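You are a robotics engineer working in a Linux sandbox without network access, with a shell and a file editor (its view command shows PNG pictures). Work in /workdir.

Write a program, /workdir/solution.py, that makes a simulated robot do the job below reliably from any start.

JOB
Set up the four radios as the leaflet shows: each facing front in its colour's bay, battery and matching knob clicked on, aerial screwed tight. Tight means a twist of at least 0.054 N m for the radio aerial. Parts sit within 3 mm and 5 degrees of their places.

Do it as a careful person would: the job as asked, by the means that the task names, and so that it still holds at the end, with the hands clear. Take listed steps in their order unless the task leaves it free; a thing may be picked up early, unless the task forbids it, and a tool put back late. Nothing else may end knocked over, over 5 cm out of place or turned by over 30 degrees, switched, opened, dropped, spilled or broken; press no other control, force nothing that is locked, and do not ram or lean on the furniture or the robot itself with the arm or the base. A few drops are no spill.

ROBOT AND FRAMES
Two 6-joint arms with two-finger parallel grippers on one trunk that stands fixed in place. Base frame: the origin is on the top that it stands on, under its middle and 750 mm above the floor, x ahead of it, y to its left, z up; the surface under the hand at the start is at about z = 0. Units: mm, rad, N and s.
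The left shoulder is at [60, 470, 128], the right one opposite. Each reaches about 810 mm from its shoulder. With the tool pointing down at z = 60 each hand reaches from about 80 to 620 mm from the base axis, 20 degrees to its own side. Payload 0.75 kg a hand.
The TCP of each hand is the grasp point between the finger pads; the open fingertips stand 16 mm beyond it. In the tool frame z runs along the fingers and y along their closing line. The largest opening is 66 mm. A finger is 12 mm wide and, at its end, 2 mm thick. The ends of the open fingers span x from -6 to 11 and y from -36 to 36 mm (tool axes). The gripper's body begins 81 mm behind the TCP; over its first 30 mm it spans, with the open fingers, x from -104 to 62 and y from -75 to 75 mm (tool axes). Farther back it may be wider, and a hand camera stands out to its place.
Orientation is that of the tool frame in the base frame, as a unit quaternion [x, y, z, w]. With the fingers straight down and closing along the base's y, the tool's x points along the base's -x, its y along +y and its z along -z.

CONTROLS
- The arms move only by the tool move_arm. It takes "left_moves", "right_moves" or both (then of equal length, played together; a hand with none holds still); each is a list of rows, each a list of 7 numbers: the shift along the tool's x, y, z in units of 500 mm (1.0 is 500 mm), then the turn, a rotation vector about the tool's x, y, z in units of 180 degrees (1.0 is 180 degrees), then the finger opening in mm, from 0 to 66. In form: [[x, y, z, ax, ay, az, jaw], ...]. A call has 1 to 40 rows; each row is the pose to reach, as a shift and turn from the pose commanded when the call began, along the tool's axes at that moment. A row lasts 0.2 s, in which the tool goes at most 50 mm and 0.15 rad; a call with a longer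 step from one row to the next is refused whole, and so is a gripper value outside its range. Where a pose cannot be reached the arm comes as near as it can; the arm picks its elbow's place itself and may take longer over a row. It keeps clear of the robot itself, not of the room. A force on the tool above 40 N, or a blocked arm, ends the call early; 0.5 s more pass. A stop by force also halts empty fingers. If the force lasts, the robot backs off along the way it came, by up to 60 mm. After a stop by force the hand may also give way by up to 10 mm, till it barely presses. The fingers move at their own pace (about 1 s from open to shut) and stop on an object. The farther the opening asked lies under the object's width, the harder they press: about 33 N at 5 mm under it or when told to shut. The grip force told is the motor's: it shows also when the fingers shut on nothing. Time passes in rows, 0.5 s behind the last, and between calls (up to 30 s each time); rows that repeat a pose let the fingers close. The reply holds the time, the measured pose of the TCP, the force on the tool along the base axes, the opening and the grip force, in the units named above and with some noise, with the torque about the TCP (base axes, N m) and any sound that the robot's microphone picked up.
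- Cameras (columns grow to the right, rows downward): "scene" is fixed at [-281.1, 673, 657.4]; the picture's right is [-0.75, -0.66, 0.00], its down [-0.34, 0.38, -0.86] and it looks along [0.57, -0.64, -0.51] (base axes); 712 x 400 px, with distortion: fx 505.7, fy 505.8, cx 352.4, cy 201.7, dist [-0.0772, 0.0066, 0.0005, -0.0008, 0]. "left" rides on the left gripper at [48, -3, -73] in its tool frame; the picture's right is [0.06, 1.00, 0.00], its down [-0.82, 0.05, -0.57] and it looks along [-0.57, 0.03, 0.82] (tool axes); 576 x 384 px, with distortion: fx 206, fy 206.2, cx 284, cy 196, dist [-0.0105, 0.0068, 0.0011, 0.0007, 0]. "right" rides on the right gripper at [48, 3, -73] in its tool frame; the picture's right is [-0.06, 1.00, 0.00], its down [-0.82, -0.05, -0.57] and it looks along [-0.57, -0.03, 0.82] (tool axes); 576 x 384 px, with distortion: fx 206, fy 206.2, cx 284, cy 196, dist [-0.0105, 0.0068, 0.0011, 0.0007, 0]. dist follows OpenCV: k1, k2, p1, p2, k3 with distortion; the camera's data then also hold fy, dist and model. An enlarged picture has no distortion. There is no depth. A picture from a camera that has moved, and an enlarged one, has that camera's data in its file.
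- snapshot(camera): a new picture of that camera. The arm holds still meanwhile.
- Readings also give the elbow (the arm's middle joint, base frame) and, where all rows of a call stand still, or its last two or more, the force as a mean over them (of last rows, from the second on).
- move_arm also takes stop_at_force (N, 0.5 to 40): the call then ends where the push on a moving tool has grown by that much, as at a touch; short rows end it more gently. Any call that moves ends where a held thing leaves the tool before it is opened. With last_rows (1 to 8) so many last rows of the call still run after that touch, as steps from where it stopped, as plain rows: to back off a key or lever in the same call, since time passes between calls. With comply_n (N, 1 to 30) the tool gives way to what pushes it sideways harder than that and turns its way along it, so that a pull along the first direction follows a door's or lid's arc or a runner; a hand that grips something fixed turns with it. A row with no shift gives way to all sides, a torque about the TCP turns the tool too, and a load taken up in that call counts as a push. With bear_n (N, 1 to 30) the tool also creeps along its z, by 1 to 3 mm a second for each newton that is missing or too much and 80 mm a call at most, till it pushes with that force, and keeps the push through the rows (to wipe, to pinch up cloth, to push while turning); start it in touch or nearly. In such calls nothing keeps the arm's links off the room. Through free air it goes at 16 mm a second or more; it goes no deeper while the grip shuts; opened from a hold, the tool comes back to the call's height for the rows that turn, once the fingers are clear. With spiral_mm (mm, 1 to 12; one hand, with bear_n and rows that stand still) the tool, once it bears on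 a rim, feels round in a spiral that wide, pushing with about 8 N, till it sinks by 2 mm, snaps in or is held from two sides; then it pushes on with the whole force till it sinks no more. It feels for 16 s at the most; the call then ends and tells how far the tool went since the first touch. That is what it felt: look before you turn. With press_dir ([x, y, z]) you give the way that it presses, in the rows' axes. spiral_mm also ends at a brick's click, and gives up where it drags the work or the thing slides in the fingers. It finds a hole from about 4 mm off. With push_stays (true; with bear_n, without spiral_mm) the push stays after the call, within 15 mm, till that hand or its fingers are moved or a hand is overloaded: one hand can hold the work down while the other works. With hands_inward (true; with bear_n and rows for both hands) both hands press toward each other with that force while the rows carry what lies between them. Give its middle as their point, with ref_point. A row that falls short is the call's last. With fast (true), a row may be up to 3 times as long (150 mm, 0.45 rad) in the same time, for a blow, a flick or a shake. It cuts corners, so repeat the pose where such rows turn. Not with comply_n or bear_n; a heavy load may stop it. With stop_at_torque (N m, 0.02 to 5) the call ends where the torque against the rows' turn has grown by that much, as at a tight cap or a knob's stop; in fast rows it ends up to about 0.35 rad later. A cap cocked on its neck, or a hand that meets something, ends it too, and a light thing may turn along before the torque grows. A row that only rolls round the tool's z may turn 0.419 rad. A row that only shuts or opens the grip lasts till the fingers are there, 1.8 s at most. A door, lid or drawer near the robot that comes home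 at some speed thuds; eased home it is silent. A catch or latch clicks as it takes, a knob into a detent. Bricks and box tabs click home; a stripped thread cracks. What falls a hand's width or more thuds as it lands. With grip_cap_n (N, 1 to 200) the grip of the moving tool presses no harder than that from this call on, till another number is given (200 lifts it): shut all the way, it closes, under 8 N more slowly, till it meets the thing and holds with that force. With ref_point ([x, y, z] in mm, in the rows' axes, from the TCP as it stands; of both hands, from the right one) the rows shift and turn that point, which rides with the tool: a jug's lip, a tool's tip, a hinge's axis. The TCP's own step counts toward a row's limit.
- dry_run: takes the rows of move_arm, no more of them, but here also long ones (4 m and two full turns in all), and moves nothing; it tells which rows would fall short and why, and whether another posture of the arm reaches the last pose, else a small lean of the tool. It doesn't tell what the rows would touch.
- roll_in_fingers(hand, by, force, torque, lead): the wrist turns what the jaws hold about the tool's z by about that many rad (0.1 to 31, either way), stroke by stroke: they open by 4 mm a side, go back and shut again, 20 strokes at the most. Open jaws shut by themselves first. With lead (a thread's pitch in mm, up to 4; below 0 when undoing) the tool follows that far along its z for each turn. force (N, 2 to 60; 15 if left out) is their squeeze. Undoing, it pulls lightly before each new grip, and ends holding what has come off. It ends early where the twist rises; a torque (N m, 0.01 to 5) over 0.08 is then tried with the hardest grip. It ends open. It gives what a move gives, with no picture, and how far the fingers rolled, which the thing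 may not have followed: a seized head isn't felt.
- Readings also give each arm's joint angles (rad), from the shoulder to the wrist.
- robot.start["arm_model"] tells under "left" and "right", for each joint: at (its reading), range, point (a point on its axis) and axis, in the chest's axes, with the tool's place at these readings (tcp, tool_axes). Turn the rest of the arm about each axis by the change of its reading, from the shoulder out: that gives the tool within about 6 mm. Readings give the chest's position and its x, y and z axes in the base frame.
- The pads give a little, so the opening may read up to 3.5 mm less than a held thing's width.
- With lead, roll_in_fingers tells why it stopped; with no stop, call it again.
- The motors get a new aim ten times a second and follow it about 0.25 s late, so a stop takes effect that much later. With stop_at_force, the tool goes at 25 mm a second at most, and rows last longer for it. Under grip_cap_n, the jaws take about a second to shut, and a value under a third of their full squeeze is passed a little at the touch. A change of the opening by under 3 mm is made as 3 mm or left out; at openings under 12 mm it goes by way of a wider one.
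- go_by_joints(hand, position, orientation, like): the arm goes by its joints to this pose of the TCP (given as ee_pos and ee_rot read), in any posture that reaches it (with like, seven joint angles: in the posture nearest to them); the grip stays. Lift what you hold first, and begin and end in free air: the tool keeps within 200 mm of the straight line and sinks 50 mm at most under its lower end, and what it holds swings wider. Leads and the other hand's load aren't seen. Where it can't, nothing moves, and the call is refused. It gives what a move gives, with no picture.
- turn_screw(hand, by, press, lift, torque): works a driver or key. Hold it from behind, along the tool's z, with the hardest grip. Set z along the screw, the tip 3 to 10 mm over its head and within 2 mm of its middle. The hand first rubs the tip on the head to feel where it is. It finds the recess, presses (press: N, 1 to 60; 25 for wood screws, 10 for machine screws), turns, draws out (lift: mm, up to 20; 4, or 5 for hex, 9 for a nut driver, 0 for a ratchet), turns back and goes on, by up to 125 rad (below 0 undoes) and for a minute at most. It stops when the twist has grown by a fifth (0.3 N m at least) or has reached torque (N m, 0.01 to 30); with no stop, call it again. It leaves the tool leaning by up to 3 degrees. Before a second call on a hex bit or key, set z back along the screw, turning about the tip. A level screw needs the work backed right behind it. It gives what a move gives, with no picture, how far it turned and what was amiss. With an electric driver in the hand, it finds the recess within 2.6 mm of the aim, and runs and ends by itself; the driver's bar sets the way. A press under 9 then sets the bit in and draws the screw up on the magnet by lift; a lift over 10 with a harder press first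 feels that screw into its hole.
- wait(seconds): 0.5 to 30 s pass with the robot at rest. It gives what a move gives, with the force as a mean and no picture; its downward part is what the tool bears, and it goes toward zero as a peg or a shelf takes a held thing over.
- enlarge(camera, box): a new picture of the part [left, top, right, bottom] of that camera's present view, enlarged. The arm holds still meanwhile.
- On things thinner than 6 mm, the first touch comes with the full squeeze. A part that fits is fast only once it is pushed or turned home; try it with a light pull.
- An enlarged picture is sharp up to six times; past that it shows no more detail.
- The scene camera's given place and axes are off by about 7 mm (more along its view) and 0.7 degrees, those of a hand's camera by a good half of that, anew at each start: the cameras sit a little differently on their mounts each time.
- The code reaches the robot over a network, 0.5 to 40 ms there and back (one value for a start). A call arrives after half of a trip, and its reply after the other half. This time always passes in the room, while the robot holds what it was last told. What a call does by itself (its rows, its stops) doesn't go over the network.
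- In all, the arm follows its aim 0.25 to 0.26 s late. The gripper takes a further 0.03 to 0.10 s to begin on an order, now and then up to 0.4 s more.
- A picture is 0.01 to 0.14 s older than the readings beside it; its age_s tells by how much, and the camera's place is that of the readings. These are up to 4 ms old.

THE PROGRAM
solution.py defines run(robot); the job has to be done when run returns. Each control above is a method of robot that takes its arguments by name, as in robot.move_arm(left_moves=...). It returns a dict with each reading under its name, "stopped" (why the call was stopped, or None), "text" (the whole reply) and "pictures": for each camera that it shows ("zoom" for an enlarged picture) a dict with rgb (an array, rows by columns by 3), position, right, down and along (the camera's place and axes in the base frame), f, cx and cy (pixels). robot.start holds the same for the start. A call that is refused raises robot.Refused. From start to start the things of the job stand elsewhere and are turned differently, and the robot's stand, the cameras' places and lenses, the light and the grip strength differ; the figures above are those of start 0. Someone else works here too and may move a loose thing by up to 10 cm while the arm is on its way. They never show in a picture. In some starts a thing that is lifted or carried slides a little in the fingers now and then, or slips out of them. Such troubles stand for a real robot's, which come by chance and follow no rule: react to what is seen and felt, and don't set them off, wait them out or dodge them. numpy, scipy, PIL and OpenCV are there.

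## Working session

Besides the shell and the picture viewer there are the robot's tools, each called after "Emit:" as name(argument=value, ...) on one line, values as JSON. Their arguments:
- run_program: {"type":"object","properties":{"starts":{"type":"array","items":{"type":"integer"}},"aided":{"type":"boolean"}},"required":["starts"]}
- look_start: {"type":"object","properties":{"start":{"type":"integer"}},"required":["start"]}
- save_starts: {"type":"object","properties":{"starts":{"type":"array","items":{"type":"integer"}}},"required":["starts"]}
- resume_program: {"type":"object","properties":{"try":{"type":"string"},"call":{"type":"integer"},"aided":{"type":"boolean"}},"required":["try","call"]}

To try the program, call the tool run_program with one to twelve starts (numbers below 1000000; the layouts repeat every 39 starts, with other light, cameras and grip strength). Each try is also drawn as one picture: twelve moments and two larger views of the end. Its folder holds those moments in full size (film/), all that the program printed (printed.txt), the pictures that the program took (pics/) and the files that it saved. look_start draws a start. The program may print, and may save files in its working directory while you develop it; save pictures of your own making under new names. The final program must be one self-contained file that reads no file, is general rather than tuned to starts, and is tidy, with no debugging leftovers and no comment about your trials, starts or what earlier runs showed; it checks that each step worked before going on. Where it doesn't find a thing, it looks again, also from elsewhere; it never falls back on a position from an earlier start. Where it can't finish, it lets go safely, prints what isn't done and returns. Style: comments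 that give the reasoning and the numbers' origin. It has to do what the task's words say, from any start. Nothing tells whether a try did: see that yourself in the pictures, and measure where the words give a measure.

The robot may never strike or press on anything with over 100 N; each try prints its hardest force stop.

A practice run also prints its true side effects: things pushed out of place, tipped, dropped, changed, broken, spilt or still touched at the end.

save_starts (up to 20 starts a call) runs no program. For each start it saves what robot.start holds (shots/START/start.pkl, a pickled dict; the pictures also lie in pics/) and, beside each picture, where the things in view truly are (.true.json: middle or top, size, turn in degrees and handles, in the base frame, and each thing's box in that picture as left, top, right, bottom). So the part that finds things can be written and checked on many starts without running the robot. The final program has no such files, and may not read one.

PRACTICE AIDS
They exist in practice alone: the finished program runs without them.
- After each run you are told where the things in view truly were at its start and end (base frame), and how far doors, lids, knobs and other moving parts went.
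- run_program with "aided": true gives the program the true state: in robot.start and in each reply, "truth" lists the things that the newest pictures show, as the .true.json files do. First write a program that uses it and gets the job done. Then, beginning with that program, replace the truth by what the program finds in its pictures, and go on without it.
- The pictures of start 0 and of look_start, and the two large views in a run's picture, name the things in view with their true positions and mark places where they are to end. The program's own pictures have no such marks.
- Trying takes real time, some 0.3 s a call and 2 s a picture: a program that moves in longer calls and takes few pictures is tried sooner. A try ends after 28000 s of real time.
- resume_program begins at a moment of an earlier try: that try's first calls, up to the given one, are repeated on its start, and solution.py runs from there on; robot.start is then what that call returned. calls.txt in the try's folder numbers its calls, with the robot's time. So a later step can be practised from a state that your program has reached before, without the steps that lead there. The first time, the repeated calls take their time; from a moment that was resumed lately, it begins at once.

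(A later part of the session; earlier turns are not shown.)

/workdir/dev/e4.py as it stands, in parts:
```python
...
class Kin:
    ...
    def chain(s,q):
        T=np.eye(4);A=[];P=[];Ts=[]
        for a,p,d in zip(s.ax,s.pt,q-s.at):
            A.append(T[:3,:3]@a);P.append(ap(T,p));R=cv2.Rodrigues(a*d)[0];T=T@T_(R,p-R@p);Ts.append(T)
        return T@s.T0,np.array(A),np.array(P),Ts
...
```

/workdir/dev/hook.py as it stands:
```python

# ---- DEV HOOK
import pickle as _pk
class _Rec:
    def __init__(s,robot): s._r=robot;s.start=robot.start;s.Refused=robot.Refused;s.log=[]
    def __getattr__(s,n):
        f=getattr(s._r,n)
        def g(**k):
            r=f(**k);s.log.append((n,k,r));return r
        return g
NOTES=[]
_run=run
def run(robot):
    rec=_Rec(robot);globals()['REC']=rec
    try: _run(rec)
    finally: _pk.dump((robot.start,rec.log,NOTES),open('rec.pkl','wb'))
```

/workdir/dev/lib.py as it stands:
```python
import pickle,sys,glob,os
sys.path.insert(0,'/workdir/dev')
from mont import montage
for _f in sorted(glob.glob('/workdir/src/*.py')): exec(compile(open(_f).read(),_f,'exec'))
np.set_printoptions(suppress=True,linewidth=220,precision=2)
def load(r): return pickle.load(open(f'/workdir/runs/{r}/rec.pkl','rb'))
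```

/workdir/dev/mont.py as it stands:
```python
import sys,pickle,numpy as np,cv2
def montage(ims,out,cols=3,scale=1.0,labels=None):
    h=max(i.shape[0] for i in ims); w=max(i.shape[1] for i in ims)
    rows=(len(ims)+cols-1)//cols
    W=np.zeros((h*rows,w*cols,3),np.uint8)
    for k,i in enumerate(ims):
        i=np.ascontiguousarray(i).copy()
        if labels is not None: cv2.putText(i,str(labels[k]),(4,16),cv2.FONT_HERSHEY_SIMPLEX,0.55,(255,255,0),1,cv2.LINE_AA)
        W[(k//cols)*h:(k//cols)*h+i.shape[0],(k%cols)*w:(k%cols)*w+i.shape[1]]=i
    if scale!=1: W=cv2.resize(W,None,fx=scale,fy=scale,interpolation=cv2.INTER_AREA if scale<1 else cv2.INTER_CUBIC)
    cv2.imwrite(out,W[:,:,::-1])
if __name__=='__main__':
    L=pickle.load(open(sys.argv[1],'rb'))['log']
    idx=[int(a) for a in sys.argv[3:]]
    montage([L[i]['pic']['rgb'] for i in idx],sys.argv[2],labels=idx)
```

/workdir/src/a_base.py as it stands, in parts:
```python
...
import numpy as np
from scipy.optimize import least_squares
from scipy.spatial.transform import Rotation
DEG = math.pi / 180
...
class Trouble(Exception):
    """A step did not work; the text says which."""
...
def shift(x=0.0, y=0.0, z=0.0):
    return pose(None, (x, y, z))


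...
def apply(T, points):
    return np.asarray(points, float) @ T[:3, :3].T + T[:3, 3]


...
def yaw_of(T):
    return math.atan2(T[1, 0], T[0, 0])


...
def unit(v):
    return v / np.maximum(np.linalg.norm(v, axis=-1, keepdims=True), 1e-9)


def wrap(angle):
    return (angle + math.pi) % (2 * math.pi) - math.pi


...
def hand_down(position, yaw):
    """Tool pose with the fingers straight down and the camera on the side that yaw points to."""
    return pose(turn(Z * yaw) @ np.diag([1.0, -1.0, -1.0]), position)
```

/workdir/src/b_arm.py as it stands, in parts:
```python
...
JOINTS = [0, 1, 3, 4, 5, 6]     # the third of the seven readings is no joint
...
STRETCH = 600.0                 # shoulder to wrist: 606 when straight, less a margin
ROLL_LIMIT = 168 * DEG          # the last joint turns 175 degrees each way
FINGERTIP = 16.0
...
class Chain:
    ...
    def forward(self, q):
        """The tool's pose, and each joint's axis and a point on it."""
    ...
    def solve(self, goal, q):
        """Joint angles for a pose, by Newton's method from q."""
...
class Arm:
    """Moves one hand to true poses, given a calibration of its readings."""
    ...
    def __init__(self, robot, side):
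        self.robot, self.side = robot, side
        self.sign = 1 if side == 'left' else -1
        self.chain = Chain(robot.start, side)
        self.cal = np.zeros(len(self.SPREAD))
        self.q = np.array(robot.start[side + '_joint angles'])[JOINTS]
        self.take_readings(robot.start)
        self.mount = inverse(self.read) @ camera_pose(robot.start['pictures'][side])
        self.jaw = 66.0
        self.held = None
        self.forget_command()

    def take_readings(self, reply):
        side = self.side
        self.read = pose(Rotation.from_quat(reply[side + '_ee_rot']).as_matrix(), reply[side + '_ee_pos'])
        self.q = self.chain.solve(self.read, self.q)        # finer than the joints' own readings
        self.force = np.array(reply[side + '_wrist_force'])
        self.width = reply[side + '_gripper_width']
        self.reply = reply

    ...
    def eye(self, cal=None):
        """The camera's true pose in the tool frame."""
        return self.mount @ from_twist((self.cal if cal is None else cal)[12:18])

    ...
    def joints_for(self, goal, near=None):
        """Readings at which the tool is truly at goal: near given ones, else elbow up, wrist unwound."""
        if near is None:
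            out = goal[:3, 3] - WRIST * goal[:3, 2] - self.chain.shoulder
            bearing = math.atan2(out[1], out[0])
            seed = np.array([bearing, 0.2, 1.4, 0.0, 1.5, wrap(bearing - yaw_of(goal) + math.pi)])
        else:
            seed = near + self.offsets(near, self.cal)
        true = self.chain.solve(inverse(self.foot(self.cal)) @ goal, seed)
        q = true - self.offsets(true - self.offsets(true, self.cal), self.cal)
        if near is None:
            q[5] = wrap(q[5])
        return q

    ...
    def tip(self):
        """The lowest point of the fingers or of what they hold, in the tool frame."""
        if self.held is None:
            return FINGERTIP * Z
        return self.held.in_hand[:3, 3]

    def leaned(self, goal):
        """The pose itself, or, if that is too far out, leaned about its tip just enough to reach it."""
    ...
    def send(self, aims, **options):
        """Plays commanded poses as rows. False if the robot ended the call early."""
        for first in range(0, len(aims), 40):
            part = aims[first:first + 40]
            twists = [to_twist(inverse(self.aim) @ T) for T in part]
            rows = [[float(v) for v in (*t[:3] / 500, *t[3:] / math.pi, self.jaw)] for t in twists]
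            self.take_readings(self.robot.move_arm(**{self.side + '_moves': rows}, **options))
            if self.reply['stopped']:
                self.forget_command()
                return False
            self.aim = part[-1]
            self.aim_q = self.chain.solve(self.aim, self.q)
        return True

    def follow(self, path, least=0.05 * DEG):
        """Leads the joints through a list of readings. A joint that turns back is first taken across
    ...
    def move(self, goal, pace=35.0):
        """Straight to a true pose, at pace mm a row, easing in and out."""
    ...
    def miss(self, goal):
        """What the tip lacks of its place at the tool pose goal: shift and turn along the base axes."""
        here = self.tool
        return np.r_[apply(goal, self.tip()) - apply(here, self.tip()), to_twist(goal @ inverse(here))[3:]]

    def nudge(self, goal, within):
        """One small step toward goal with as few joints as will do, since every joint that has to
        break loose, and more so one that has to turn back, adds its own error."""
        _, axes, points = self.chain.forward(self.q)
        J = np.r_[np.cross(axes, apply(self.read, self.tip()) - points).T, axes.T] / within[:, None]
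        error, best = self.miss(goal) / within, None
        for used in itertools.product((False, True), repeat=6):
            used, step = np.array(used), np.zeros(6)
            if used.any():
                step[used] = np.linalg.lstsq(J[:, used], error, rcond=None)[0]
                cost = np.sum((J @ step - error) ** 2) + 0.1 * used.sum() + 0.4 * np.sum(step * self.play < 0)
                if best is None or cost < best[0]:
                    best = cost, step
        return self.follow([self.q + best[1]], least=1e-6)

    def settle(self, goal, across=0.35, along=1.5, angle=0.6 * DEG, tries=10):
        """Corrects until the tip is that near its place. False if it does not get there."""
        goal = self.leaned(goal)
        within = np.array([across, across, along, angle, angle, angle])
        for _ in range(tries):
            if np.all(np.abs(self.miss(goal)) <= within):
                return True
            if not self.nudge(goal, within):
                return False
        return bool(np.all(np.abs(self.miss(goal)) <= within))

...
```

```bash
cd /workdir; cat > dev/t2.py <<'E'
from lib import *
st,log,notes=load('008_start6')
for i in (8,9,11):
    name,k,r=log[i];rows=np.array(k['right_moves'])
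    print(i,(rows[:,5]*180).round(0));print(r['text'][:420],'...',r['text'][-330:]);print(r.keys())
E
python dev/t2.py
```

```text
8 [  -3.   -6.  -10.  -13.  -17.  -21.  -25.  -30.  -35.  -41.  -47.  -54.  -61.  -69.  -76.  -85.  -89.  -93.  -98. -102. -106. -111. -115. -120. -124. -129. -133. -137. -142. -146. -150. -155. -163. -171. -178.  175.
  168.  162.  156.  151.]
time_s: 19.0
left_ee_pos: [297.1, 403.8, 268.8]
left_ee_rot: [-0.001, 1.0, -0.002, -0.002]
left_wrist_force: [1.0, -0.5, 0.8]
left_wrist_torque: [-0.01, -0.04, 0.01]
left_gripper_width: 66.0
left_grasp_force: 0.0
left_joint angles: [0.269, -0.361, 0.0, 1.803, 0.005, 1.705, 0.269]
left_elbow: [11.0, 483.0, 430.0]
right_ee_pos: [254.0, -18.9, 218.3]
right_ee_rot: [0.97, 0.244, 0.0, 0.002]
right_wrist_force: [-2.2, -5.7 ... .08, -0.02]
right_gripper_width: 65.6
right_grasp_force: 0.1
right_joint angles: [1.166, 0.503, 0.0, 0.881, -0.003, 1.759, -2.47]
right_elbow: [137.1, -289.1, 362.0]
right joints allow a turn about the tool's z of: [5.411, -0.524]
chest position: [-0.0, -0.0, 128.0]
chest axes: [[1.0, 0.0, 0.0], [0.0, 1.0, 0.0], [0.0, 0.0, 1.0]]
dict_keys(['stopped', 'text', 'time_s', 'left_ee_pos', 'left_ee_rot', 'left_wrist_force', 'left_wrist_torque', 'left_gripper_width', 'left_grasp_force', 'left_joint angles', 'left_elbow', 'right_ee_pos', 'right_ee_rot', 'right_wrist_force', 'right_wrist_torque', 'right_gripper_width', 'right_grasp_force', 'right_joint angles', 'right_elbow', "right joints allow a turn about the tool's z of", 'chest position', 'chest axes', 'truth', 'pictures'])
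9 [ -5.  -9. -13. -17. -20. -24. -27. -30.]
time_s: 21.2
left_ee_pos: [296.9, 403.9, 268.8]
left_ee_rot: [-0.001, 1.0, -0.002, -0.002]
left_wrist_force: [0.5, -0.6, 0.2]
left_wrist_torque: [0.0, -0.02, 0.01]
left_gripper_width: 66.0
left_grasp_force: 0.0
left_joint angles: [0.267, -0.361, 0.0, 1.803, 0.005, 1.705, 0.269]
left_elbow: [11.0, 483.0, 430.0]
right_ee_pos: [250.9, -1.7, 205.7]
right_ee_rot: [0.874, 0.486, -0.001, 0.003]
right_wrist_force: [-1.8, -3. ... , 0.03, -0.01]
right_gripper_width: 65.6
right_grasp_force: 0.1
right_joint angles: [1.185, 0.571, 0.0, 0.81, -0.002, 1.766, -2.974]
right_elbow: [139.9, -272.9, 348.2]
right joints allow a turn about the tool's z of: [5.934, 0.0]
chest position: [-0.0, -0.0, 128.0]
chest axes: [[1.0, 0.0, 0.0], [0.0, 1.0, 0.0], [0.0, 0.0, 1.0]]
dict_keys(['stopped', 'text', 'time_s', 'left_ee_pos', 'left_ee_rot', 'left_wrist_force', 'left_wrist_torque', 'left_gripper_width', 'left_grasp_force', 'left_joint angles', 'left_elbow', 'right_ee_pos', 'right_ee_rot', 'right_wrist_force', 'right_wrist_torque', 'right_gripper_width', 'right_grasp_force', 'right_joint angles', 'right_elbow', "right joints allow a turn about the tool's z of", 'chest position', 'chest axes', 'truth', 'pictures'])
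11 [  -2.   -5.   -9.  -12.  -16.  -20.  -25.  -30.  -36.  -43.  -50.  -57.  -65.  -73.  -81.  -85.  -90.  -94.  -98. -106. -114. -122. -130. -137. -143. -149. -154. -159. -163. -167. -171. -174. -177. -180.]
time_s: 22.6
left_ee_pos: [296.8, 403.9, 268.8]
left_ee_rot: [-0.001, 1.0, -0.002, -0.002]
left_wrist_force: [0.6, -0.3, 0.4]
left_wrist_torque: [-0.01, -0.03, 0.01]
left_gripper_width: 66.0
left_grasp_force: 0.1
left_joint angles: [0.267, -0.363, 0.0, 1.803, 0.005, 1.705, 0.269]
left_elbow: [11.0, 483.0, 430.0]
right_ee_pos: [251.8, -0.1, 206.1]
right_ee_rot: [0.853, 0.522, 0.0, 0.001]
right_wrist_force: [-2.2, -2.1 ... [140.0, -272.9, 346.9]
right hand out of reach, approached as far as the arm can: row 3 (row 3: joint 6 at its end (1 is at the shoulder); short by 3.0 mm and 0.07 rad)
right joints allow a turn about the tool's z of: [6.109, 0.0]
chest position: [-0.0, -0.0, 128.0]
chest axes: [[1.0, 0.0, 0.0], [0.0, 1.0, 0.0], [0.0, 0.0, 1.0]]
dict_keys(['stopped', 'text', 'time_s', 'left_ee_pos', 'left_ee_rot', 'left_wrist_force', 'left_wrist_torque', 'left_gripper_width', 'left_grasp_force', 'left_joint angles', 'left_elbow', 'right_ee_pos', 'right_ee_rot', 'right_wrist_force', 'right_wrist_torque', 'right_gripper_width', 'right_grasp_force', 'right_joint angles', 'right_elbow', 'right hand out of reach, approached as far as the arm can', "right joints allow a turn about the tool's z of", 'chest position', 'chest axes', 'truth', 'pictures'])
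```

```bash
cd /workdir; python - <<'E'
s=open('src/b_arm.py').read()
s=s.replace("""        self.q = np.array(robot.start[side + '_joint angles'])[JOINTS]
""","")
s=s.replace("""        self.q = self.chain.solve(self.read, self.q)        # finer than the joints' own readings
""","""        # The pose is read more finely than the joints, so their angles are worked out from it.
        self.q = self.chain.solve(self.read, np.array(reply[side + '_joint angles'])[JOINTS])
""")
s=s.replace("""            if self.reply['stopped']:
""","""            if self.reply['stopped'] or 'out of reach' in self.reply['text']:
""")
s=s.replace("ROLL_LIMIT = 168 * DEG          # the last joint turns 175 degrees each way","ROLL_LIMIT = 164 * DEG          # the robot allows the last joint 170 degrees each way")
open('src/b_arm.py','w').write(s)
s=open('dev/e5.py').read()
s=s.replace("def run(robot):\n","""_m=Arm.move
def _mv(s,T,**k):
    ok=_m(s,T,**k);e=s.miss(s.leaned(T))
    NOTES.append(('move',s.side,e,s.aim_q-s.q,s.play.copy(),s.q.copy()))
    if not ok or np.linalg.norm(e[:3])>30: raise Trouble(f'{e} {s.reply["text"][-500:]}')
Arm.move=_mv
def run(robot):
""")
open('dev/e5.py','w').write(s)
E
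cat src/a_base.py src/b_arm.py dev/e5.py dev/hook.py > solution.py; rm -rf runs/008*
```

```text
(no output)
```

Emit:
run_program(starts=[6,10], aided=true)

```text
start 6: the program crashed; ended at 221 s after 155 calls; force stops 0; side effects: none; picture: runs/009_start6/film.png
truly, at the start (base frame, mm): radio charger middle [234.0, 45.0, 17.0], turned -32.0 degrees; red crew radio middle [355.0, -311.0, 63.0], turned 73.0 degrees; yellow crew radio middle [353.0, 408.0, 63.0], turned 2.0 degrees; green crew radio middle [372.0, -204.0, 63.0], turned -91.0 degrees; blue crew radio middle [358.0, 299.0, 63.0], turned -88.0 degrees; radio battery middle [299.0, -322.0, 55.0], turned -91.0 degrees; red channel knob middle [210.0, 385.0, 18.0], turned -88.0 degrees; radio aerial middle [226.0, -292.0, 40.0], turned -91.0 degrees; radio battery middle [283.0, 416.0, 55.0], turned -88.0 degrees; yellow channel knob middle [205.0, 275.0, 18.0], turned 19.0 degrees; radio aerial middle [208.0, 441.0, 40.0], turned -88.0 degrees; radio battery middle [302.0, -202.0, 55.0], turned -91.0 degrees; green channel knob middle [225.0, -348.0, 18.0], turned -91.0 degrees; radio aerial middle [229.0, -172.0, 40.0], turned -91.0 degrees; radio battery middle [287.0, 296.0, 55.0], turned -88.0 degrees; blue channel knob middle [235.0, -209.0, 18.0], turned -2.0 degrees
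truly, at the end (base frame, mm): radio charger middle [234.0, 45.0, 17.0], turned -32.0 degrees; red crew radio middle [355.0, -311.0, 63.0], turned 73.0 degrees; yellow crew radio middle [353.0, 408.0, 63.0], turned 2.0 degrees; green crew radio middle [372.0, -204.0, 63.0], turned -91.0 degrees; blue crew radio middle [358.0, 299.0, 63.0], turned -88.0 degrees; radio battery middle [299.0, -322.0, 55.0], turned -91.0 degrees; radio aerial middle [226.0, -292.0, 40.0], turned -91.0 degrees; radio battery middle [283.0, 416.0, 55.0], turned -88.0 degrees; yellow channel knob middle [205.0, 275.0, 18.0], turned 19.0 degrees; radio aerial middle [208.0, 441.0, 40.0], turned -88.0 degrees; radio battery middle [302.0, -202.0, 55.0], turned -91.0 degrees; green channel knob middle [225.0, -348.0, 18.0], turned -91.0 degrees; radio aerial middle [229.0, -172.0, 40.0], turned -91.0 degrees; radio battery middle [287.0, 296.0, 55.0], turned -88.0 degrees; blue channel knob middle [235.0, -209.0, 18.0], turned -2.0 degrees; crew radio parts board middle [299.0, -262.0, 12.0], turned -91.0 degrees
Traceback (most recent call last):
  File "solution.py", line 372, in run
    try: _run(rec)
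         ~~~~^^^^^
  File "solution.py", line 346, in run
    a.move(T);snap(a,'charger')
    ~~~~~~^^^
  File "solution.py", line 325, in _mv
    if not ok or np.linalg.norm(e[:3])>30: raise Trouble(f'{e} {s.reply["text"][-500:]}')
                                           ^^^^^^^^^^^^^^^^^^^^^^^^^^^^^^^^^^^^^^^^^^^^^^
<run_path>.Trouble: [-19.08204499  -5.97618707   4.18882573   1.24182785  -0.58186916
  -0.77170485] hort by 2.0 mm and 0.087 rad)
right_ee_pos: [293.8, -420.9, 280.1]
right_ee_rot: [-0.002, 1.0, 0.022, 0.018]
right_wrist_force: [1.3, 0.2, 0.2]
right_wrist_torque: [-0.04, -0.01, -0.01]
right_gripper_width: 65.6
right_grasp_force: 0.1
right_joint angles: [0.176, -0.41, 0.0, 1.806, 0.038, 1.703, 0.176]
right_elbow: [-3.9, -480.9, 427.0]
left joints allow a turn about the tool's z of: [3.84, -3.316]
chest position: [-0.0, -0.0, 128.0]
chest axes: [[1.0, 0.0, 0.0], [0.0, 1.0, 0.0], [0.0, 0.0, 1.0]]

start 10: the program ran to its end; ended at 284 s after 229 calls; force stops 0; side effects: none; picture: runs/009_start10/film.png
truly, at the start (base frame, mm): radio charger middle [240.0, 63.0, 17.0], turned 155.0 degrees; red crew radio middle [373.0, -309.0, 63.0], turned -88.0 degrees; yellow crew radio middle [351.0, 415.0, 63.0], turned -90.0 degrees; green crew radio middle [368.0, -189.0, 63.0], turned -88.0 degrees; blue crew radio middle [336.0, 304.0, 63.0], turned -69.0 degrees; radio battery middle [303.0, -312.0, 55.0], turned -88.0 degrees; red channel knob middle [207.0, 386.0, 18.0], turned -90.0 degrees; radio aerial middle [228.0, -287.0, 40.0], turned -88.0 degrees; radio battery middle [280.0, 414.0, 55.0], turned -90.0 degrees; yellow channel knob middle [208.0, 266.0, 18.0], turned -90.0 degrees; radio aerial middle [206.0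, 442.0, 40.0], turned -90.0 degrees; radio battery middle [298.0, -192.0, 55.0], turned -88.0 degrees; green channel knob middle [230.0, -343.0, 18.0], turned -88.0 degrees; radio aerial middle [223.0, -167.0, 40.0], turned -88.0 degrees; radio battery middle [281.0, 294.0, 55.0], turned -90.0 degrees; blue channel knob middle [242.0, -204.0, 18.0], turned 177.0 degrees
truly, at the end (base frame, mm): radio charger middle [240.0, 63.0, 17.0], turned 155.0 degrees; red crew radio middle [373.0, -309.0, 63.0], turned -88.0 degrees; yellow crew radio middle [351.0, 415.0, 63.0], turned -90.0 degrees; green crew radio middle [368.0, -189.0, 63.0], turned -88.0 degrees; blue crew radio middle [336.0, 304.0, 63.0], turned -69.0 degrees; radio battery middle [303.0, -312.0, 55.0], turned -88.0 degrees; red channel knob middle [207.0, 386.0, 18.0], turned -90.0 degrees; radio aerial middle [228.0, -287.0, 40.0], turned -88.0 degrees; radio battery middle [280.0, 414.0, 55.0], turned -90.0 degrees; yellow channel knob middle [208.0, 266.0, 18.0], turned -90.0 degrees; radio aerial middle [206.0, 442.0, 40.0], turned -90.0 degrees; radio battery middle [298.0, -192.0, 55.0], turned -88.0 degrees; green channel knob middle [230.0, -343.0, 18.0], turned -88.0 degrees; radio aerial middle [223.0, -167.0, 40.0], turned -88.0 degrees; radio battery middle [281.0, 294.0, 55.0], turned -90.0 degrees; blue channel knob middle [242.0, -204.0, 18.0], turned 177.0 degrees
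```

```bash
cd /workdir; cat > dev/t2.py <<'E'
from lib import *
st,log,notes=load('009_start6')
name,k,r=log[-1];print([l for l in r['text'].split('\n') if 'reach' in l],log[-3][2].get('left_joint angles'),r['left_joint angles'],len(k['left_moves']),k['left_moves'][-1],k['left_moves'][:3])
for run in ('009_start6','009_start10'):
    st,log,notes=load(run)
    for n in notes:
        if n[0]=='settle': print(n[1][0],n[2],len(n[3])-1,' | '.join(f'{np.hypot(*e[:2]):.1f},{e[2]:.1f},{np.degrees(np.abs(e[3:]).max()):.1f}' for e in n[3]))
    L=np.array([np.r_[n[3]/DEG,n[4]] for n in notes if n[0]=='move' and n[1]=='right'])
    for j in range(6): print(j,[ (np.median(L[L[:,6+j]==s,j]).round(2),L[L[:,6+j]==s,j].std().round(2)) for s in (-1,1)])
E
python dev/t2.py | sed 's/np.float64//g'
```

```text
["left hand out of reach, approached as far as the arm can: row 16 (row 16: the arm can't take that pose from this posture; short by 2.0 mm and 0.087 rad)"] [1.272, 0.215, 0.0, 1.459, 0.007, 1.468, 0.714] [1.323, -0.195, 0.0, 2.257, 0.641, 0.037, -0.393] 32 [0.0192410711909055, -0.11156421227770087, -0.03263942743037347, -0.1232310684274978, 0.001755986560696086, 0.4981702900137935, 66.0] [[0.002762217180977899, 0.0048768743093685315, -0.014885737195836668, 0.026974072974613596, -0.0001379524421934347, -0.011529038676131002, 66.0], [0.003224144708648737, 0.0013062704464347802, -0.016790000848921977, 0.05281664615257774, 0.0018811793161353561, -0.020058312588711148, 66.0], [0.003725994577670633, -0.002826559731567102, -0.01897825897614814, 0.083491019658584, -0.0003470345135042588, -0.027123216840795706, 66.0]]
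r (330, -300, 190) 10 0.9,-2.9,10.7 | 1.0,-0.4,2.5 | 1.4,-0.2,2.3 | 2.3,0.2,1.9 | 3.3,0.4,1.5 | 3.4,0.6,1.5 | 4.3,0.8,1.4 | 4.4,0.9,1.4 | 4.7,1.1,1.2 | 4.8,1.2,1.0 | 5.1,1.2,1.0
r (330, -300, 190) 10 5.1,-2.8,1.0 | 5.2,-3.0,1.0 | 5.2,-2.3,1.0 | 5.1,-1.2,1.0 | 5.2,0.3,1.0 | 5.0,2.4,1.0 | 5.0,2.5,1.0 | 4.9,2.4,1.0 | 5.3,2.0,1.0 | 5.1,0.8,1.0 | 5.0,-0.4,1.0
r (330, -300, 190) 10 6.2,-0.4,1.0 | 6.2,-0.6,1.0 | 6.4,-0.6,1.0 | 5.9,-0.8,1.0 | 5.7,-0.9,1.1 | 5.8,-1.1,1.1 | 5.7,-1.1,1.1 | 5.8,-1.3,1.0 | 5.7,-1.3,1.0 | 5.7,-0.4,1.0 | 5.1,0.6,1.0
r (330, -300, 190) 10 5.1,-3.4,1.0 | 5.1,-3.6,1.0 | 5.2,-2.5,1.0 | 4.8,-0.7,1.0 | 4.8,-0.0,1.0 | 4.7,1.5,1.2 | 4.8,1.6,1.5 | 4.5,1.5,1.4 | 4.6,1.4,1.4 | 5.0,0.1,1.5 | 5.5,-0.1,1.4
r (240, -130, 170) 3 1.6,-4.3,0.6 | 1.5,0.4,0.3 | 0.4,0.1,0.5 | 0.3,0.1,0.5
r (240, -130, 170) 10 0.3,-3.9,0.5 | 1.9,1.9,0.9 | 0.6,0.7,0.5 | 1.1,0.5,0.7 | 1.0,0.9,0.7 | 1.4,-3.2,0.3 | 1.1,-1.6,0.5 | 0.7,-0.3,0.6 | 1.0,2.6,0.4 | 0.7,2.2,0.3 | 0.4,-0.2,0.7
r (240, -130, 170) 10 1.5,-0.2,0.7 | 0.9,-0.5,0.4 | 0.4,-0.6,0.5 | 0.6,-0.1,0.5 | 0.5,-2.8,0.4 | 0.8,-1.2,0.4 | 1.1,0.9,0.7 | 0.8,2.8,0.3 | 0.7,0.4,0.6 | 0.6,0.3,0.6 | 0.5,-0.2,0.6
r (240, -130, 170) 3 0.5,-4.2,0.6 | 1.0,-1.1,0.8 | 1.8,0.9,0.3 | 0.2,1.4,0.4
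r (260, 30, 160) 10 0.4,4.5,0.9 | 1.0,1.3,0.3 | 0.4,-0.8,0.3 | 0.5,-0.4,0.3 | 1.0,-1.0,0.5 | 0.7,-0.3,0.5 | 0.7,-0.6,0.7 | 0.6,-1.1,0.5 | 0.5,-1.4,0.5 | 1.8,-1.5,1.0 | 1.3,-3.6,0.7
r (260, 30, 160) 6 1.3,-7.6,0.7 | 0.9,-1.7,0.6 | 0.7,11.0,0.7 | 0.8,1.8,0.2 | 0.9,0.7,0.3 | 0.5,0.2,0.3 | 0.4,-0.3,0.4
r (260, 30, 160) 10 1.3,-0.3,0.4 | 0.7,-0.7,0.5 | 1.5,-0.8,0.8 | 1.3,1.1,0.9 | 0.8,-10.1,0.9 | 0.4,-1.6,0.4 | 1.1,-0.3,0.2 | 0.5,1.7,0.4 | 0.8,2.3,0.7 | 1.0,-2.7,0.5 | 0.4,10.8,0.8
r (260, 30, 160) 7 0.4,6.8,0.8 | 0.5,-1.0,0.6 | 0.6,-1.5,0.6 | 0.4,-1.9,0.4 | 0.6,2.4,0.4 | 1.1,0.6,0.4 | 0.9,1.2,0.4 | 0.3,0.8,0.4
0 [((-0.21), (0.48)), ((-0.17), (0.24))]
1 [((-1.3), (0.77)), ((0.64), (0.7))]
2 [((-0.23), (0.96)), ((0.4), (0.42))]
3 [((-0.04), (0.63)), ((0.37), (0.53))]
4 [((-0.19), (0.42)), ((0.11), (0.5))]
5 [((-0.22), (0.51)), ((0.22), (0.19))]
r (330, -300, 190) 10 2.2,-2.6,10.5 | 1.6,0.3,2.6 | 2.0,1.0,2.2 | 2.1,1.1,2.0 | 3.1,1.0,1.6 | 3.7,2.5,1.4 | 4.8,2.5,1.2 | 4.8,2.3,1.2 | 4.5,1.0,1.2 | 4.6,-0.6,1.2 | 4.7,-0.9,1.2
r (330, -300, 190) 10 4.7,-4.9,1.2 | 5.0,-5.0,1.2 | 4.8,-3.0,1.2 | 4.6,-1.9,1.2 | 4.6,-1.6,1.2 | 5.0,-0.0,1.2 | 4.9,0.1,1.2 | 5.0,0.2,1.2 | 5.0,0.8,1.2 | 5.1,0.8,1.2 | 5.1,0.6,1.2
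r (330, -300, 190) 10 6.3,0.6,1.2 | 6.5,0.2,1.2 | 6.5,0.1,1.2 | 6.3,-0.1,1.0 | 6.3,-0.1,1.0 | 6.3,-0.1,1.0 | 6.3,-0.1,1.0 | 6.2,-0.0,1.0 | 6.0,-0.0,1.2 | 6.0,0.1,1.2 | 5.9,0.1,1.2
r (330, -300, 190) 10 5.9,-3.9,1.2 | 6.0,-3.8,1.2 | 6.0,-3.4,1.2 | 6.0,-3.3,1.2 | 5.8,-3.4,1.2 | 6.0,-1.9,1.2 | 6.0,-1.7,1.2 | 5.9,-1.6,1.2 | 6.0,-0.4,1.2 | 5.7,-0.3,1.2 | 5.7,-0.1,1.2
r (240, -130, 170) 10 0.9,-2.1,0.3 | 0.7,1.1,0.3 | 1.5,-0.1,0.5 | 1.4,-0.4,0.5 | 0.8,-1.5,0.7 | 1.0,-1.6,0.4 | 0.8,-0.3,0.6 | 2.3,0.1,0.3 | 0.4,2.2,0.7 | 1.4,2.1,0.7 | 1.1,0.1,0.5
r (240, -130, 170) 10 1.1,-3.9,0.5 | 0.5,-1.8,0.6 | 0.6,1.7,0.6 | 0.5,1.6,0.6 | 0.4,1.2,0.5 | 0.8,0.2,0.4 | 1.4,-0.1,0.3 | 0.4,-0.5,0.4 | 0.7,-1.0,0.6 | 0.9,-1.1,0.6 | 1.0,-1.2,0.6
r (240, -130, 170) 5 1.2,-1.2,0.6 | 0.6,-0.6,0.5 | 0.7,-0.6,0.5 | 0.5,-0.4,0.5 | 0.5,-0.3,0.5 | 0.3,-0.3,0.6
r (240, -130, 170) 10 0.3,-4.3,0.6 | 2.1,-1.4,0.7 | 2.0,3.4,0.8 | 1.3,3.5,0.3 | 1.0,-0.8,0.5 | 0.8,-0.9,0.6 | 1.1,-0.8,0.4 | 3.1,-3.1,0.6 | 2.0,2.7,0.5 | 0.4,-0.1,0.4 | 1.0,-0.9,0.3
r (260, 30, 160) 1 0.9,5.3,1.0 | 0.1,-0.3,0.4
r (260, 30, 160) 1 0.1,-4.3,0.4 | 0.2,0.3,0.4
r (260, 30, 160) 1 1.3,0.3,0.4 | 0.3,0.1,0.4
r (260, 30, 160) 1 0.3,-3.9,0.4 | 0.2,-0.8,0.4
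l (330, 300, 190) 10 0.1,-4.9,0.3 | 0.9,0.2,0.2 | 0.5,0.4,0.5 | 1.2,1.0,0.6 | 0.7,1.1,0.6 | 0.9,1.0,0.6 | 0.2,0.8,0.7 | 0.2,0.7,0.7 | 0.2,0.6,0.7 | 0.2,0.5,0.7 | 1.0,0.6,0.7
l (330, 300, 190) 6 1.0,-3.4,0.7 | 0.7,0.2,0.2 | 0.3,1.7,0.2 | 0.6,0.6,0.8 | 0.6,0.6,0.3 | 0.8,0.5,0.3 | 0.3,0.4,0.3
l (330, 300, 190) 10 1.5,0.4,0.3 | 1.2,0.3,0.4 | 0.2,0.3,0.8 | 0.2,0.2,0.8 | 0.2,0.1,0.8 | 0.2,-0.0,0.8 | 0.2,-0.1,0.8 | 1.4,0.1,1.3 | 1.3,-1.8,0.6 | 1.3,2.1,0.8 | 0.7,0.2,0.4
l (330, 300, 190) 10 0.7,-3.8,0.4 | 0.5,-1.9,0.6 | 0.8,1.0,0.6 | 2.0,-0.3,0.7 | 0.4,-0.6,0.6 | 1.6,-0.5,0.5 | 1.0,-0.2,0.5 | 1.0,-0.2,0.3 | 1.0,-0.4,0.5 | 1.1,-0.5,0.3 | 0.6,-0.5,0.4
l (240, 130, 170) 8 1.3,-4.2,0.2 | 0.5,1.3,0.2 | 0.8,1.5,0.1 | 0.7,-0.4,0.3 | 0.8,-0.4,0.3 | 1.3,-0.4,0.5 | 1.2,-0.6,0.9 | 1.2,0.3,0.7 | 0.4,0.3,0.6
l (240, 130, 170) 2 0.4,-3.7,0.6 | 0.7,-1.9,0.6 | 0.3,0.9,0.4
l (240, 130, 170) 7 1.4,0.9,0.4 | 1.6,-0.0,0.5 | 0.6,-0.9,0.3 | 0.6,-1.0,0.3 | 0.5,-1.1,0.3 | 0.9,-0.1,0.6 | 0.5,1.2,0.5 | 0.3,0.6,0.6
l (240, 130, 170) 5 0.3,-3.4,0.6 | 1.1,0.5,0.6 | 0.5,1.0,0.4 | 0.9,0.3,0.6 | 0.4,-0.0,0.6 | 0.3,0.0,0.5
l (260, -30, 160) 2 1.7,2.8,0.7 | 0.3,1.8,0.6 | 0.4,-0.1,0.3
l (260, -30, 160) 4 0.4,-4.1,0.3 | 0.9,-0.2,0.5 | 0.3,-0.2,0.6 | 0.3,-0.3,0.6 | 0.2,-0.0,0.5
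l (260, -30, 160) 10 1.4,-0.0,0.5 | 1.4,-0.0,0.5 | 1.3,-0.4,0.5 | 0.4,-0.8,0.8 | 0.1,-1.0,1.0 | 1.5,-5.5,1.1 | 0.5,-0.5,0.7 | 0.8,0.2,0.4 | 1.1,1.0,0.4 | 1.3,0.5,0.8 | 0.5,-1.1,0.8
l (260, -30, 160) 5 0.5,-5.1,0.8 | 0.1,9.2,0.8 | 0.6,0.4,0.6 | 0.8,0.1,0.6 | 0.2,-9.4,0.8 | 0.3,-1.3,0.6
0 [((-0.05), (0.33)), ((0.13), (0.15))]
1 [((-0.86), (0.79)), ((0.54), (0.65))]
2 [((-0.67), (0.76)), ((0.26), (1.01))]
3 [((0.01), (0.37)), ((0.24), (0.29))]
4 [((-0.1), (0.39)), ((0.24), (0.72))]
5 [((-0.16), (0.4)), ((0.33), (0.15))]
```

```bash
cd /workdir; cat > dev/t2.py <<'E'
from lib import *
st,log,notes=load('009_start6')
print([ (n[5]/DEG).round(0) for n in notes if n[0]=='move' and n[1]=='left'][-3:])
st,log,notes=load('009_start10')
k=0
for n in notes:
    if n[0]=='nudge' and n[1]=='right':
        k+=1
        if 40<k<85: print(' '.join(f'{a/DEG:5.2f}>{b/DEG:5.2f}({l/DEG:5.2f})|' if abs(a)>.01*DEG else f'     >{b/DEG:5.2f}({l/DEG:5.2f})|' for a,b,l in zip(n[2],n[3],n[5])).replace('0.','.'))
E
python dev/t2.py
```

```text
[array([ 70., -10., 105.,  -2.,  67., 128.]), array([73., 12., 84.,  0., 84., 41.]), array([ 76., -11., 129.,  39.,   2., -25.])]
 .14> .17( .11)|      >-.02( .37)|  .41> .64( .21)|      >-.00( .18)| -.51>-.62(-.13)|      > .12( .12)|
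     > .07( .04)|      > .10( .27)| -1.15>-.36(-.58)| -.05>-.02( .14)|      >-.08(-.05)|      >-.02( .14)|
-.44>-.24(-.16)|      >-.08( .35)|      > .05(-.63)|      >-.11( .25)|  .91> .27( .60)|      > .03( .11)|
     >-.15(-.01)|      >-.04( .39)|      >-.16(-.47)|  .73> .70( .28)|      > .40( .19)|      > .15(-.04)|
-.04> .01(-.06)|  .27> .08( .58)| -.13>-.13(-.47)|      > .12( .16)|      > .16( .04)| -1.11>-.93(-.22)|
-.12>-.22( .04)|  .26> .18( .66)| -.12> .02(-.61)|      > .12( .04)|      > .03( .01)|      >-.23( .02)|
     >-.04( .08)|      > .14( .52)|      >-.10(-.50)|  .05>-.13( .22)| -.77>-.60(-.16)|      >-.02( .04)|
     > .01( .08)| -1.94>-.06(-1.35)|  1.41> .49( .42)|  .26> .36( .12)|      >-.09(-.07)|      > .05(-.01)|
-.06> .02(-.00)| -.32>-.27(-1.40)|      > .33( .09)|      > .00( .12)|      >-.06(-.01)|      >-.08( .07)|
-.08>-.05(-.03)| -.27>-.41(-1.25)|      > .15(-.06)|      >-.02( .14)| -.37>-.31(-.07)|      >-.05( .12)|
-.02>-.05(-.01)|  2.17> .09( .82)|      > .29(-.36)|      > .11( .02)| -.20>-.50( .22)|      > .03( .09)|
-.03> .09(-.13)|  .29> .45( .66)|      > .09(-.45)|      >-.10( .13)| -.09>-.08( .22)|      > .10(-.01)|
-.06>-.02(-.17)| -1.82>-.01(-1.14)|      >-.01(-.44)|      >-.00( .13)| -.12> .02( .08)|      >-.02( .01)|
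-.04>-.06(-.15)| -.20>-.09(-1.26)|      > .03(-.48)|      >-.00( .13)| -.13>-.06( .01)|      > .19(-.18)|
     >-.02(-.12)| -.14>-.14(-1.25)|      >-.01(-.47)|  .03>-.12( .28)| -.11>-.07(-.03)|      >-.00(-.18)|
 .46> .32( .01)|      > .04(-1.29)|      >-.11(-.36)|      > .00( .28)|      > .18(-.21)|      > .07(-.25)|
     > .06(-.05)|      >-.09(-1.20)|      > .04(-.40)| -.74>-.59( .13)| -.08>-.16(-.13)|      >-.10(-.15)|
 .06>-.05( .06)|      >-.16(-1.04)|      > .11(-.51)|      > .10( .02)|      >-.30( .17)|  .87> .34( .37)|
 .05>-.05( .16)|      > .01(-1.05)|  .14>-.03(-.34)|      > .00( .02)|      > .02( .15)|      > .05( .32)|
 .10> .07( .19)|      >-.06(-.99)|  .15> .06(-.24)|      >-.12( .15)|      >-.11( .26)|      > .09( .23)|
     >-.07( .26)|      > .01(-1.00)|  .23> .10(-.12)| -.16> .00(-.02)|      > .00( .26)|      >-.01( .25)|
     > .06( .20)|      >-.02(-.98)|  .12> .02(-.02)| -.04>-.00(-.05)|      >-.00( .26)|      > .00( .24)|
     > .05( .15)|      > .03(-1.01)|  .11> .01( .08)| -.14>-.11(-.08)|      > .09( .17)|      > .07( .17)|
     > .01( .14)|      >-.02(-.99)|  .03> .05( .07)| -.12>-.00(-.20)|      >-.03( .20)|      > .01( .17)|
     >-.01( .15)|      >-.04(-.95)|      > .05( .02)| -.13>-.12(-.21)|      >-.01( .21)|      > .01( .15)|
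     > .08( .07)|  2.23> .10( 1.17)|      > .43(-.41)|      >-.33( .12)|      >-.06( .27)|      > .04( .11)|
     >-.04( .12)|  .26> .72( .71)|      >-.01(-.40)|  .56> .38( .30)| -.49> .07(-.30)|      >-.01( .12)|
-.41>-.21(-.09)| -2.06> .01(-1.37)|      > .00(-.40)|      > .08( .21)| -.55>-.82(-.03)|      >-.06( .19)|
     >-.01(-.07)| -.47>-.65(-1.19)|      > .02(-.42)|  .17>-.02( .40)|  .82> .06( .73)|      >-.01( .20)|
     >-.07(-.00)|      > .00(-1.19)|  .13>-.02(-.27)|  .21> .12( .49)|      > .25( .49)|      > .22(-.02)|
     > .06(-.06)|  1.80> .01( .60)|      > .00(-.27)|  .22> .36( .35)|      > .09( .40)| -1.01>-.83(-.20)|
-.14>-.14(-.06)|  .38> .51( .46)| -1.34>-1.11(-.50)|      > .11( .23)|  .31> .48( .23)|      >-.16(-.04)|
-.06>-.03(-.09)|      > .06( .40)|  1.64> 1.04( .10)|      >-.08( .31)|      > .04( .18)|      > .08(-.12)|
     > .01(-.10)|      >-.07( .47)| -1.43>-.46(-.87)|      > .10( .22)|      >-.05( .23)|      >-.11(-.01)|
-.04>-.02(-.12)|      > .02( .45)|      >-.18(-.70)|      >-.00( .22)|  .08> .04( .27)|      > .14(-.15)|
     >-.07(-.09)| -1.89>-1.71(-2.34)|  2.43> 2.04( .48)|      > .16( .25)| -1.75>-1.45(-.39)|      > .07(-.11)|
     > .01(-.09)| -.38>-.33(-2.39)|  1.53> 1.50( .52)|      >-.00( .25)| -1.23>-1.16(-.47)|      >-.00(-.11)|
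-.13>-.11(-.12)| -.06> .05(-2.51)|  .05>-.13( .69)|      >-.00( .25)|      > .08(-.54)|      >-.11(-.00)|
-.02>-.04(-.10)| -.44>-.31(-2.64)|  1.55> 1.16( 1.09)|      >-.00( .25)| -1.20>-.85(-.89)|      >-.05( .04)|
```

```bash
cd /workdir; python - <<'E'
s=open('src/b_arm.py').read()
s=s.replace("""            seed = np.array([bearing, 0.2, 1.4, 0.0, 1.5, wrap(bearing - yaw_of(goal) + math.pi)])
""","""            bend = math.acos(min(np.linalg.norm(out) / 606, 0.995))
            shoulder = math.acos(unit(out)[2]) - bend - ELBOW_CRANK
            elbow = 2 * bend + ELBOW_CRANK
            seed = np.array([bearing, shoulder, elbow, 0.0, math.pi - shoulder - elbow,
                             wrap(bearing - yaw_of(goal) + math.pi)])
""")
s=s.replace("""ROLL_LIMIT =""","""ELBOW_CRANK = 0.197             # the elbow's reading when the arm is straight (arm model)
ROLL_LIMIT =""")
a=s.index("    def nudge(");b=s.index("    def settle(")
s=s[:a]+'''    def nudge(self, goal, within, reluctance=1.0):
        """One small step toward goal. A joint goes on in its last direction exactly but turns back
        only roughly, so turning back has to earn its cost."""
        _, axes, points = self.chain.forward(self.q)
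        J = np.r_[np.cross(axes, apply(self.read, self.tip()) - points).T, axes.T] / within[:, None]
        error, best = self.miss(goal) / within, None
        for back in itertools.product((False, True), repeat=6):
            signs = np.where(self.play < 0, -1, 1) * np.where(back, -1, 1)
            sizes, rest = nnls(np.r_[J * signs, np.eye(6) / DEG * 0.5], np.r_[error, np.zeros(6)])
            cost = rest ** 2 + reluctance * np.dot(back, [1, 1, 3, 1, 3, 0.5])
            if best is None or cost < best[0]:
                best = cost, sizes * signs
        return self.follow([self.q + best[1]], least=0.01 * DEG)

'''+s[b:]
open('src/b_arm.py','w').write(s)
s=open('src/a_base.py').read()
s=s.replace("import least_squares","import least_squares, nnls")
open('src/a_base.py','w').write(s)
s=open('dev/e5.py').read()
a=s.index("def run(robot):")
open('dev/e6.py','w').write(s[:a]+'''
def run(robot):
    arms=[Arm(robot,'right'),Arm(robot,'left')]
    for a in arms:
        s=a.sign
        a.move(hand_down((300,s*400,270),math.pi))
    w=np.array([.3,.3,2,.6*DEG,.6*DEG,.6*DEG])
    for a in arms:
        s=a.sign
        for P,yaw in (((200,s*250,170),130),((230,s*50,160),120),((250,-s*30,150),200)):
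            T=hand_down(P,yaw*DEG);a.move(shift(z=50)@T)
            for rep in range(2):
                a.move(shift(z=45)@T);a.move(shift(z=24)@T,pace=15);tr=[a.miss(a.leaned(shift(z=24)@T))]
                for z in (21,18,15,12,9,6,3,0):
                    G=a.leaned(shift(z=z)@T);a.nudge(G,w);tr.append(a.miss(G))
                NOTES.append(('glide',a.side,P,np.array(tr)))
            # ILC
            a.move(shift(z=20)@T);a.move(T,pace=10);tr=[a.miss(T)];qa=a.aim_q.copy();qg=a.joints_for(T)
            up=a.joints_for(a.leaned(shift(z=6)@T))-qg;ex=up+np.where(np.abs(up)>.1*DEG,np.sign(up),1)*np.array([.6,3,1.5,.7,1,.8])*DEG
            for rep in range(6):
                if rep<4: qa=qa+(qg-a.q)
                a.send([a.chain.forward(qa+ex*f)[0] for f in (.5,1,1,.7,.4,.2,.1,0)]);tr.append(a.miss(T))
            NOTES.append(('ilc',a.side,P,np.array(tr)))
            a.forget_command if 0 else None
            a.play=-np.sign(ex);G=shift(z=-4)@T;e0=a.miss(T);a.send([a.chain.forward(qa+a.joints_for(G)-qg)[0]]);NOTES.append(('down',a.side,P,np.array([a.miss(G)-e0])))
        a.move(hand_down((300,s*420,270),math.pi))
''')
E
cat src/a_base.py src/b_arm.py dev/e6.py dev/hook.py > solution.py
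cat > dev/t3.py <<'E'
from lib import *
for run in sys.argv[1:]:
    st,log,notes=load(run)
    for n in notes:
        if n[0] in('glide','ilc','down'): print(n[0],n[1][0],n[2][0],' | '.join(f'{np.hypot(*e[:2]):.1f},{e[2]:.1f},{np.degrees(np.abs(e[3:]).max()):.1f}' for e in n[3]).replace('0.','.'))
E
```

```text
(no output)
```

Emit:
run_program(starts=[6], aided=true)

```text
start 6: the program ran to its end; ended at 219 s after 184 calls; force stops 0; side effects: none; picture: runs/010_start6/film.png
truly, at the start (base frame, mm): radio charger middle [234.0, 45.0, 17.0], turned -32.0 degrees; red crew radio middle [355.0, -311.0, 63.0], turned 73.0 degrees; yellow crew radio middle [353.0, 408.0, 63.0], turned 2.0 degrees; green crew radio middle [372.0, -204.0, 63.0], turned -91.0 degrees; blue crew radio middle [358.0, 299.0, 63.0], turned -88.0 degrees; radio battery middle [299.0, -322.0, 55.0], turned -91.0 degrees; red channel knob middle [210.0, 385.0, 18.0], turned -88.0 degrees; radio aerial middle [226.0, -292.0, 40.0], turned -91.0 degrees; radio battery middle [283.0, 416.0, 55.0], turned -88.0 degrees; yellow channel knob middle [205.0, 275.0, 18.0], turned 19.0 degrees; radio aerial middle [208.0, 441.0, 40.0], turned -88.0 degrees; radio battery middle [302.0, -202.0, 55.0], turned -91.0 degrees; green channel knob middle [225.0, -348.0, 18.0], turned -91.0 degrees; radio aerial middle [229.0, -172.0, 40.0], turned -91.0 degrees; radio battery middle [287.0, 296.0, 55.0], turned -88.0 degrees; blue channel knob middle [235.0, -209.0, 18.0], turned -2.0 degrees
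truly, at the end (base frame, mm): radio charger middle [234.0, 45.0, 17.0], turned -32.0 degrees; red crew radio middle [355.0, -311.0, 63.0], turned 73.0 degrees; yellow crew radio middle [353.0, 408.0, 63.0], turned 2.0 degrees; green crew radio middle [372.0, -204.0, 63.0], turned -91.0 degrees; blue crew radio middle [358.0, 299.0, 63.0], turned -88.0 degrees; radio battery middle [299.0, -322.0, 55.0], turned -91.0 degrees; red channel knob middle [210.0, 385.0, 18.0], turned -88.0 degrees; radio aerial middle [226.0, -292.0, 40.0], turned -91.0 degrees; radio battery middle [283.0, 416.0, 55.0], turned -88.0 degrees; yellow channel knob middle [205.0, 275.0, 18.0], turned 19.0 degrees; radio aerial middle [208.0, 441.0, 40.0], turned -88.0 degrees; radio battery middle [302.0, -202.0, 55.0], turned -91.0 degrees; green channel knob middle [225.0, -348.0, 18.0], turned -91.0 degrees; radio aerial middle [229.0, -172.0, 40.0], turned -91.0 degrees; radio battery middle [287.0, 296.0, 55.0], turned -88.0 degrees; blue channel knob middle [235.0, -209.0, 18.0], turned -2.0 degrees
```

```bash
cd /workdir; python dev/t3.py 010_start6
```

```text
glide r 200 1.4,.8,.1 | 1.4,.4,.1 | .5,-.3,.3 | .5,.1,.3 | 1.4,.9,.4 | .5,-1.0,.3 | 1.1,-.1,.4 | 1.0,.6,.7 | .3,-1.7,.7
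glide r 200 1.5,-1.3,.4 | .5,1.2,.6 | .2,.9,.6 | .1,-.3,.5 | .3,.8,.4 | .3,.2,.3 | .6,-1.3,.4 | .8,-.0,.4 | .3,.4,.6
ilc r 200 .5,.6,.2 | 1.5,-1.0,.2 | .6,1.0,.2 | 1.0,.6,.3 | 1.4,-.2,.1 | 1.3,-.6,.4 | .8,-.4,.2
down r 200 .8,.0,.0
glide r 230 1.7,1.3,.3 | 1.1,-.8,.1 | .7,-1.0,.4 | .4,-1.9,.4 | .4,1.6,.4 | .6,-.3,.4 | .9,-1.0,.4 | .9,-2.3,.8 | .1,.1,.9
glide r 230 1.8,-3.8,.4 | .3,-.8,.4 | .4,.2,.6 | .7,-.7,.6 | .3,-.3,.5 | .2,1.4,.6 | .3,.9,.5 | .5,-.3,.5 | .7,-.1,.6
ilc r 230 1.4,-2.7,.7 | 1.6,-.7,.2 | 1.2,-2.1,.1 | 1.3,1.3,.1 | .7,.2,.1 | 1.1,-.5,.2 | 1.4,-2.6,.2
down r 230 .6,1.2,.0
glide r 250 1.2,4.8,.6 | 1.7,1.4,.2 | .8,-1.0,.4 | .2,-3.0,.7 | .5,2.2,.8 | .6,.7,.8 | .8,-.7,.8 | .2,-3.8,.9 | .7,.9,.8
glide r 250 .9,9.6,.7 | 1.0,4.3,.3 | .1,-3.2,.2 | .3,-.1,.3 | .2,-.6,.5 | .6,-3.1,.3 | .7,-4.4,.6 | .8,-2.4,.5 | 1.2,5.4,.3
ilc r 250 .5,8.6,.6 | 1.8,.2,.6 | 1.6,1.4,.2 | 1.2,-.0,.1 | 1.0,-.0,.1 | 1.4,-.1,.1 | .4,.3,.1
down r 250 .9,-3.9,.3
glide l 200 .3,-.2,.2 | 1.1,-1.3,.2 | .7,.5,.7 | .5,.6,.4 | .2,.8,.4 | 1.0,.6,.5 | .8,-1.5,.6 | 1.4,-.4,.4 | .6,-.4,.4
glide l 200 1.1,1.8,.1 | .3,.4,.6 | .2,.7,.7 | 1.2,.9,.4 | .7,-.6,.6 | 1.3,.3,.8 | .3,-2.3,.7 | .4,-.1,.7 | .3,.1,.8
ilc l 200 1.5,1.8,.3 | 2.2,-1.8,.4 | 1.5,-1.0,.2 | 1.8,.2,.3 | .8,2.0,.1 | 1.5,.6,.2 | 1.5,.7,.1
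down l 200 .2,.7,.0
glide l 230 1.1,-3.1,.2 | 1.1,-1.9,.1 | 1.8,4.0,.3 | 1.9,1.1,.3 | 1.6,-.5,.7 | 1.5,-2.0,1.0 | 1.3,-1.8,.7 | .3,-1.3,.8 | .3,-.3,.7
glide l 230 2.3,-2.1,.5 | 1.5,-.1,.4 | 1.0,1.2,.5 | .3,-1.1,.6 | .2,-1.1,.5 | .9,-.1,.5 | .8,-1.9,.6 | 1.1,-.5,.7 | .9,-.4,.8
ilc l 230 2.1,-3.5,.3 | 2.6,1.9,.6 | .9,-1.6,.3 | 1.4,.7,.3 | 1.9,.8,.1 | 1.7,.6,.1 | 1.1,2.6,.3
down l 230 .6,-2.5,.0
glide l 250 .9,-.3,.3 | .7,-2.8,.4 | 1.6,-5.6,.6 | .7,-1.2,.4 | .3,.6,.4 | 1.0,.4,.6 | .2,-1.7,.5 | .6,3.6,.7 | .4,3.8,.7
glide l 250 1.1,7.2,.5 | .4,-.2,.2 | .5,.3,.2 | .5,-1.6,.3 | .8,-.0,.6 | .4,-2.4,.6 | 1.1,-2.3,.5 | .9,3.9,1.0 | .1,-1.0,.7
ilc l 250 1.6,4.7,.4 | 1.7,1.5,.2 | 2.4,.1,.2 | 1.7,-1.2,.2 | .7,2.0,.2 | .7,2.6,.3 | 1.4,2.3,.2
down l 250 1.0,-1.6,.0
```

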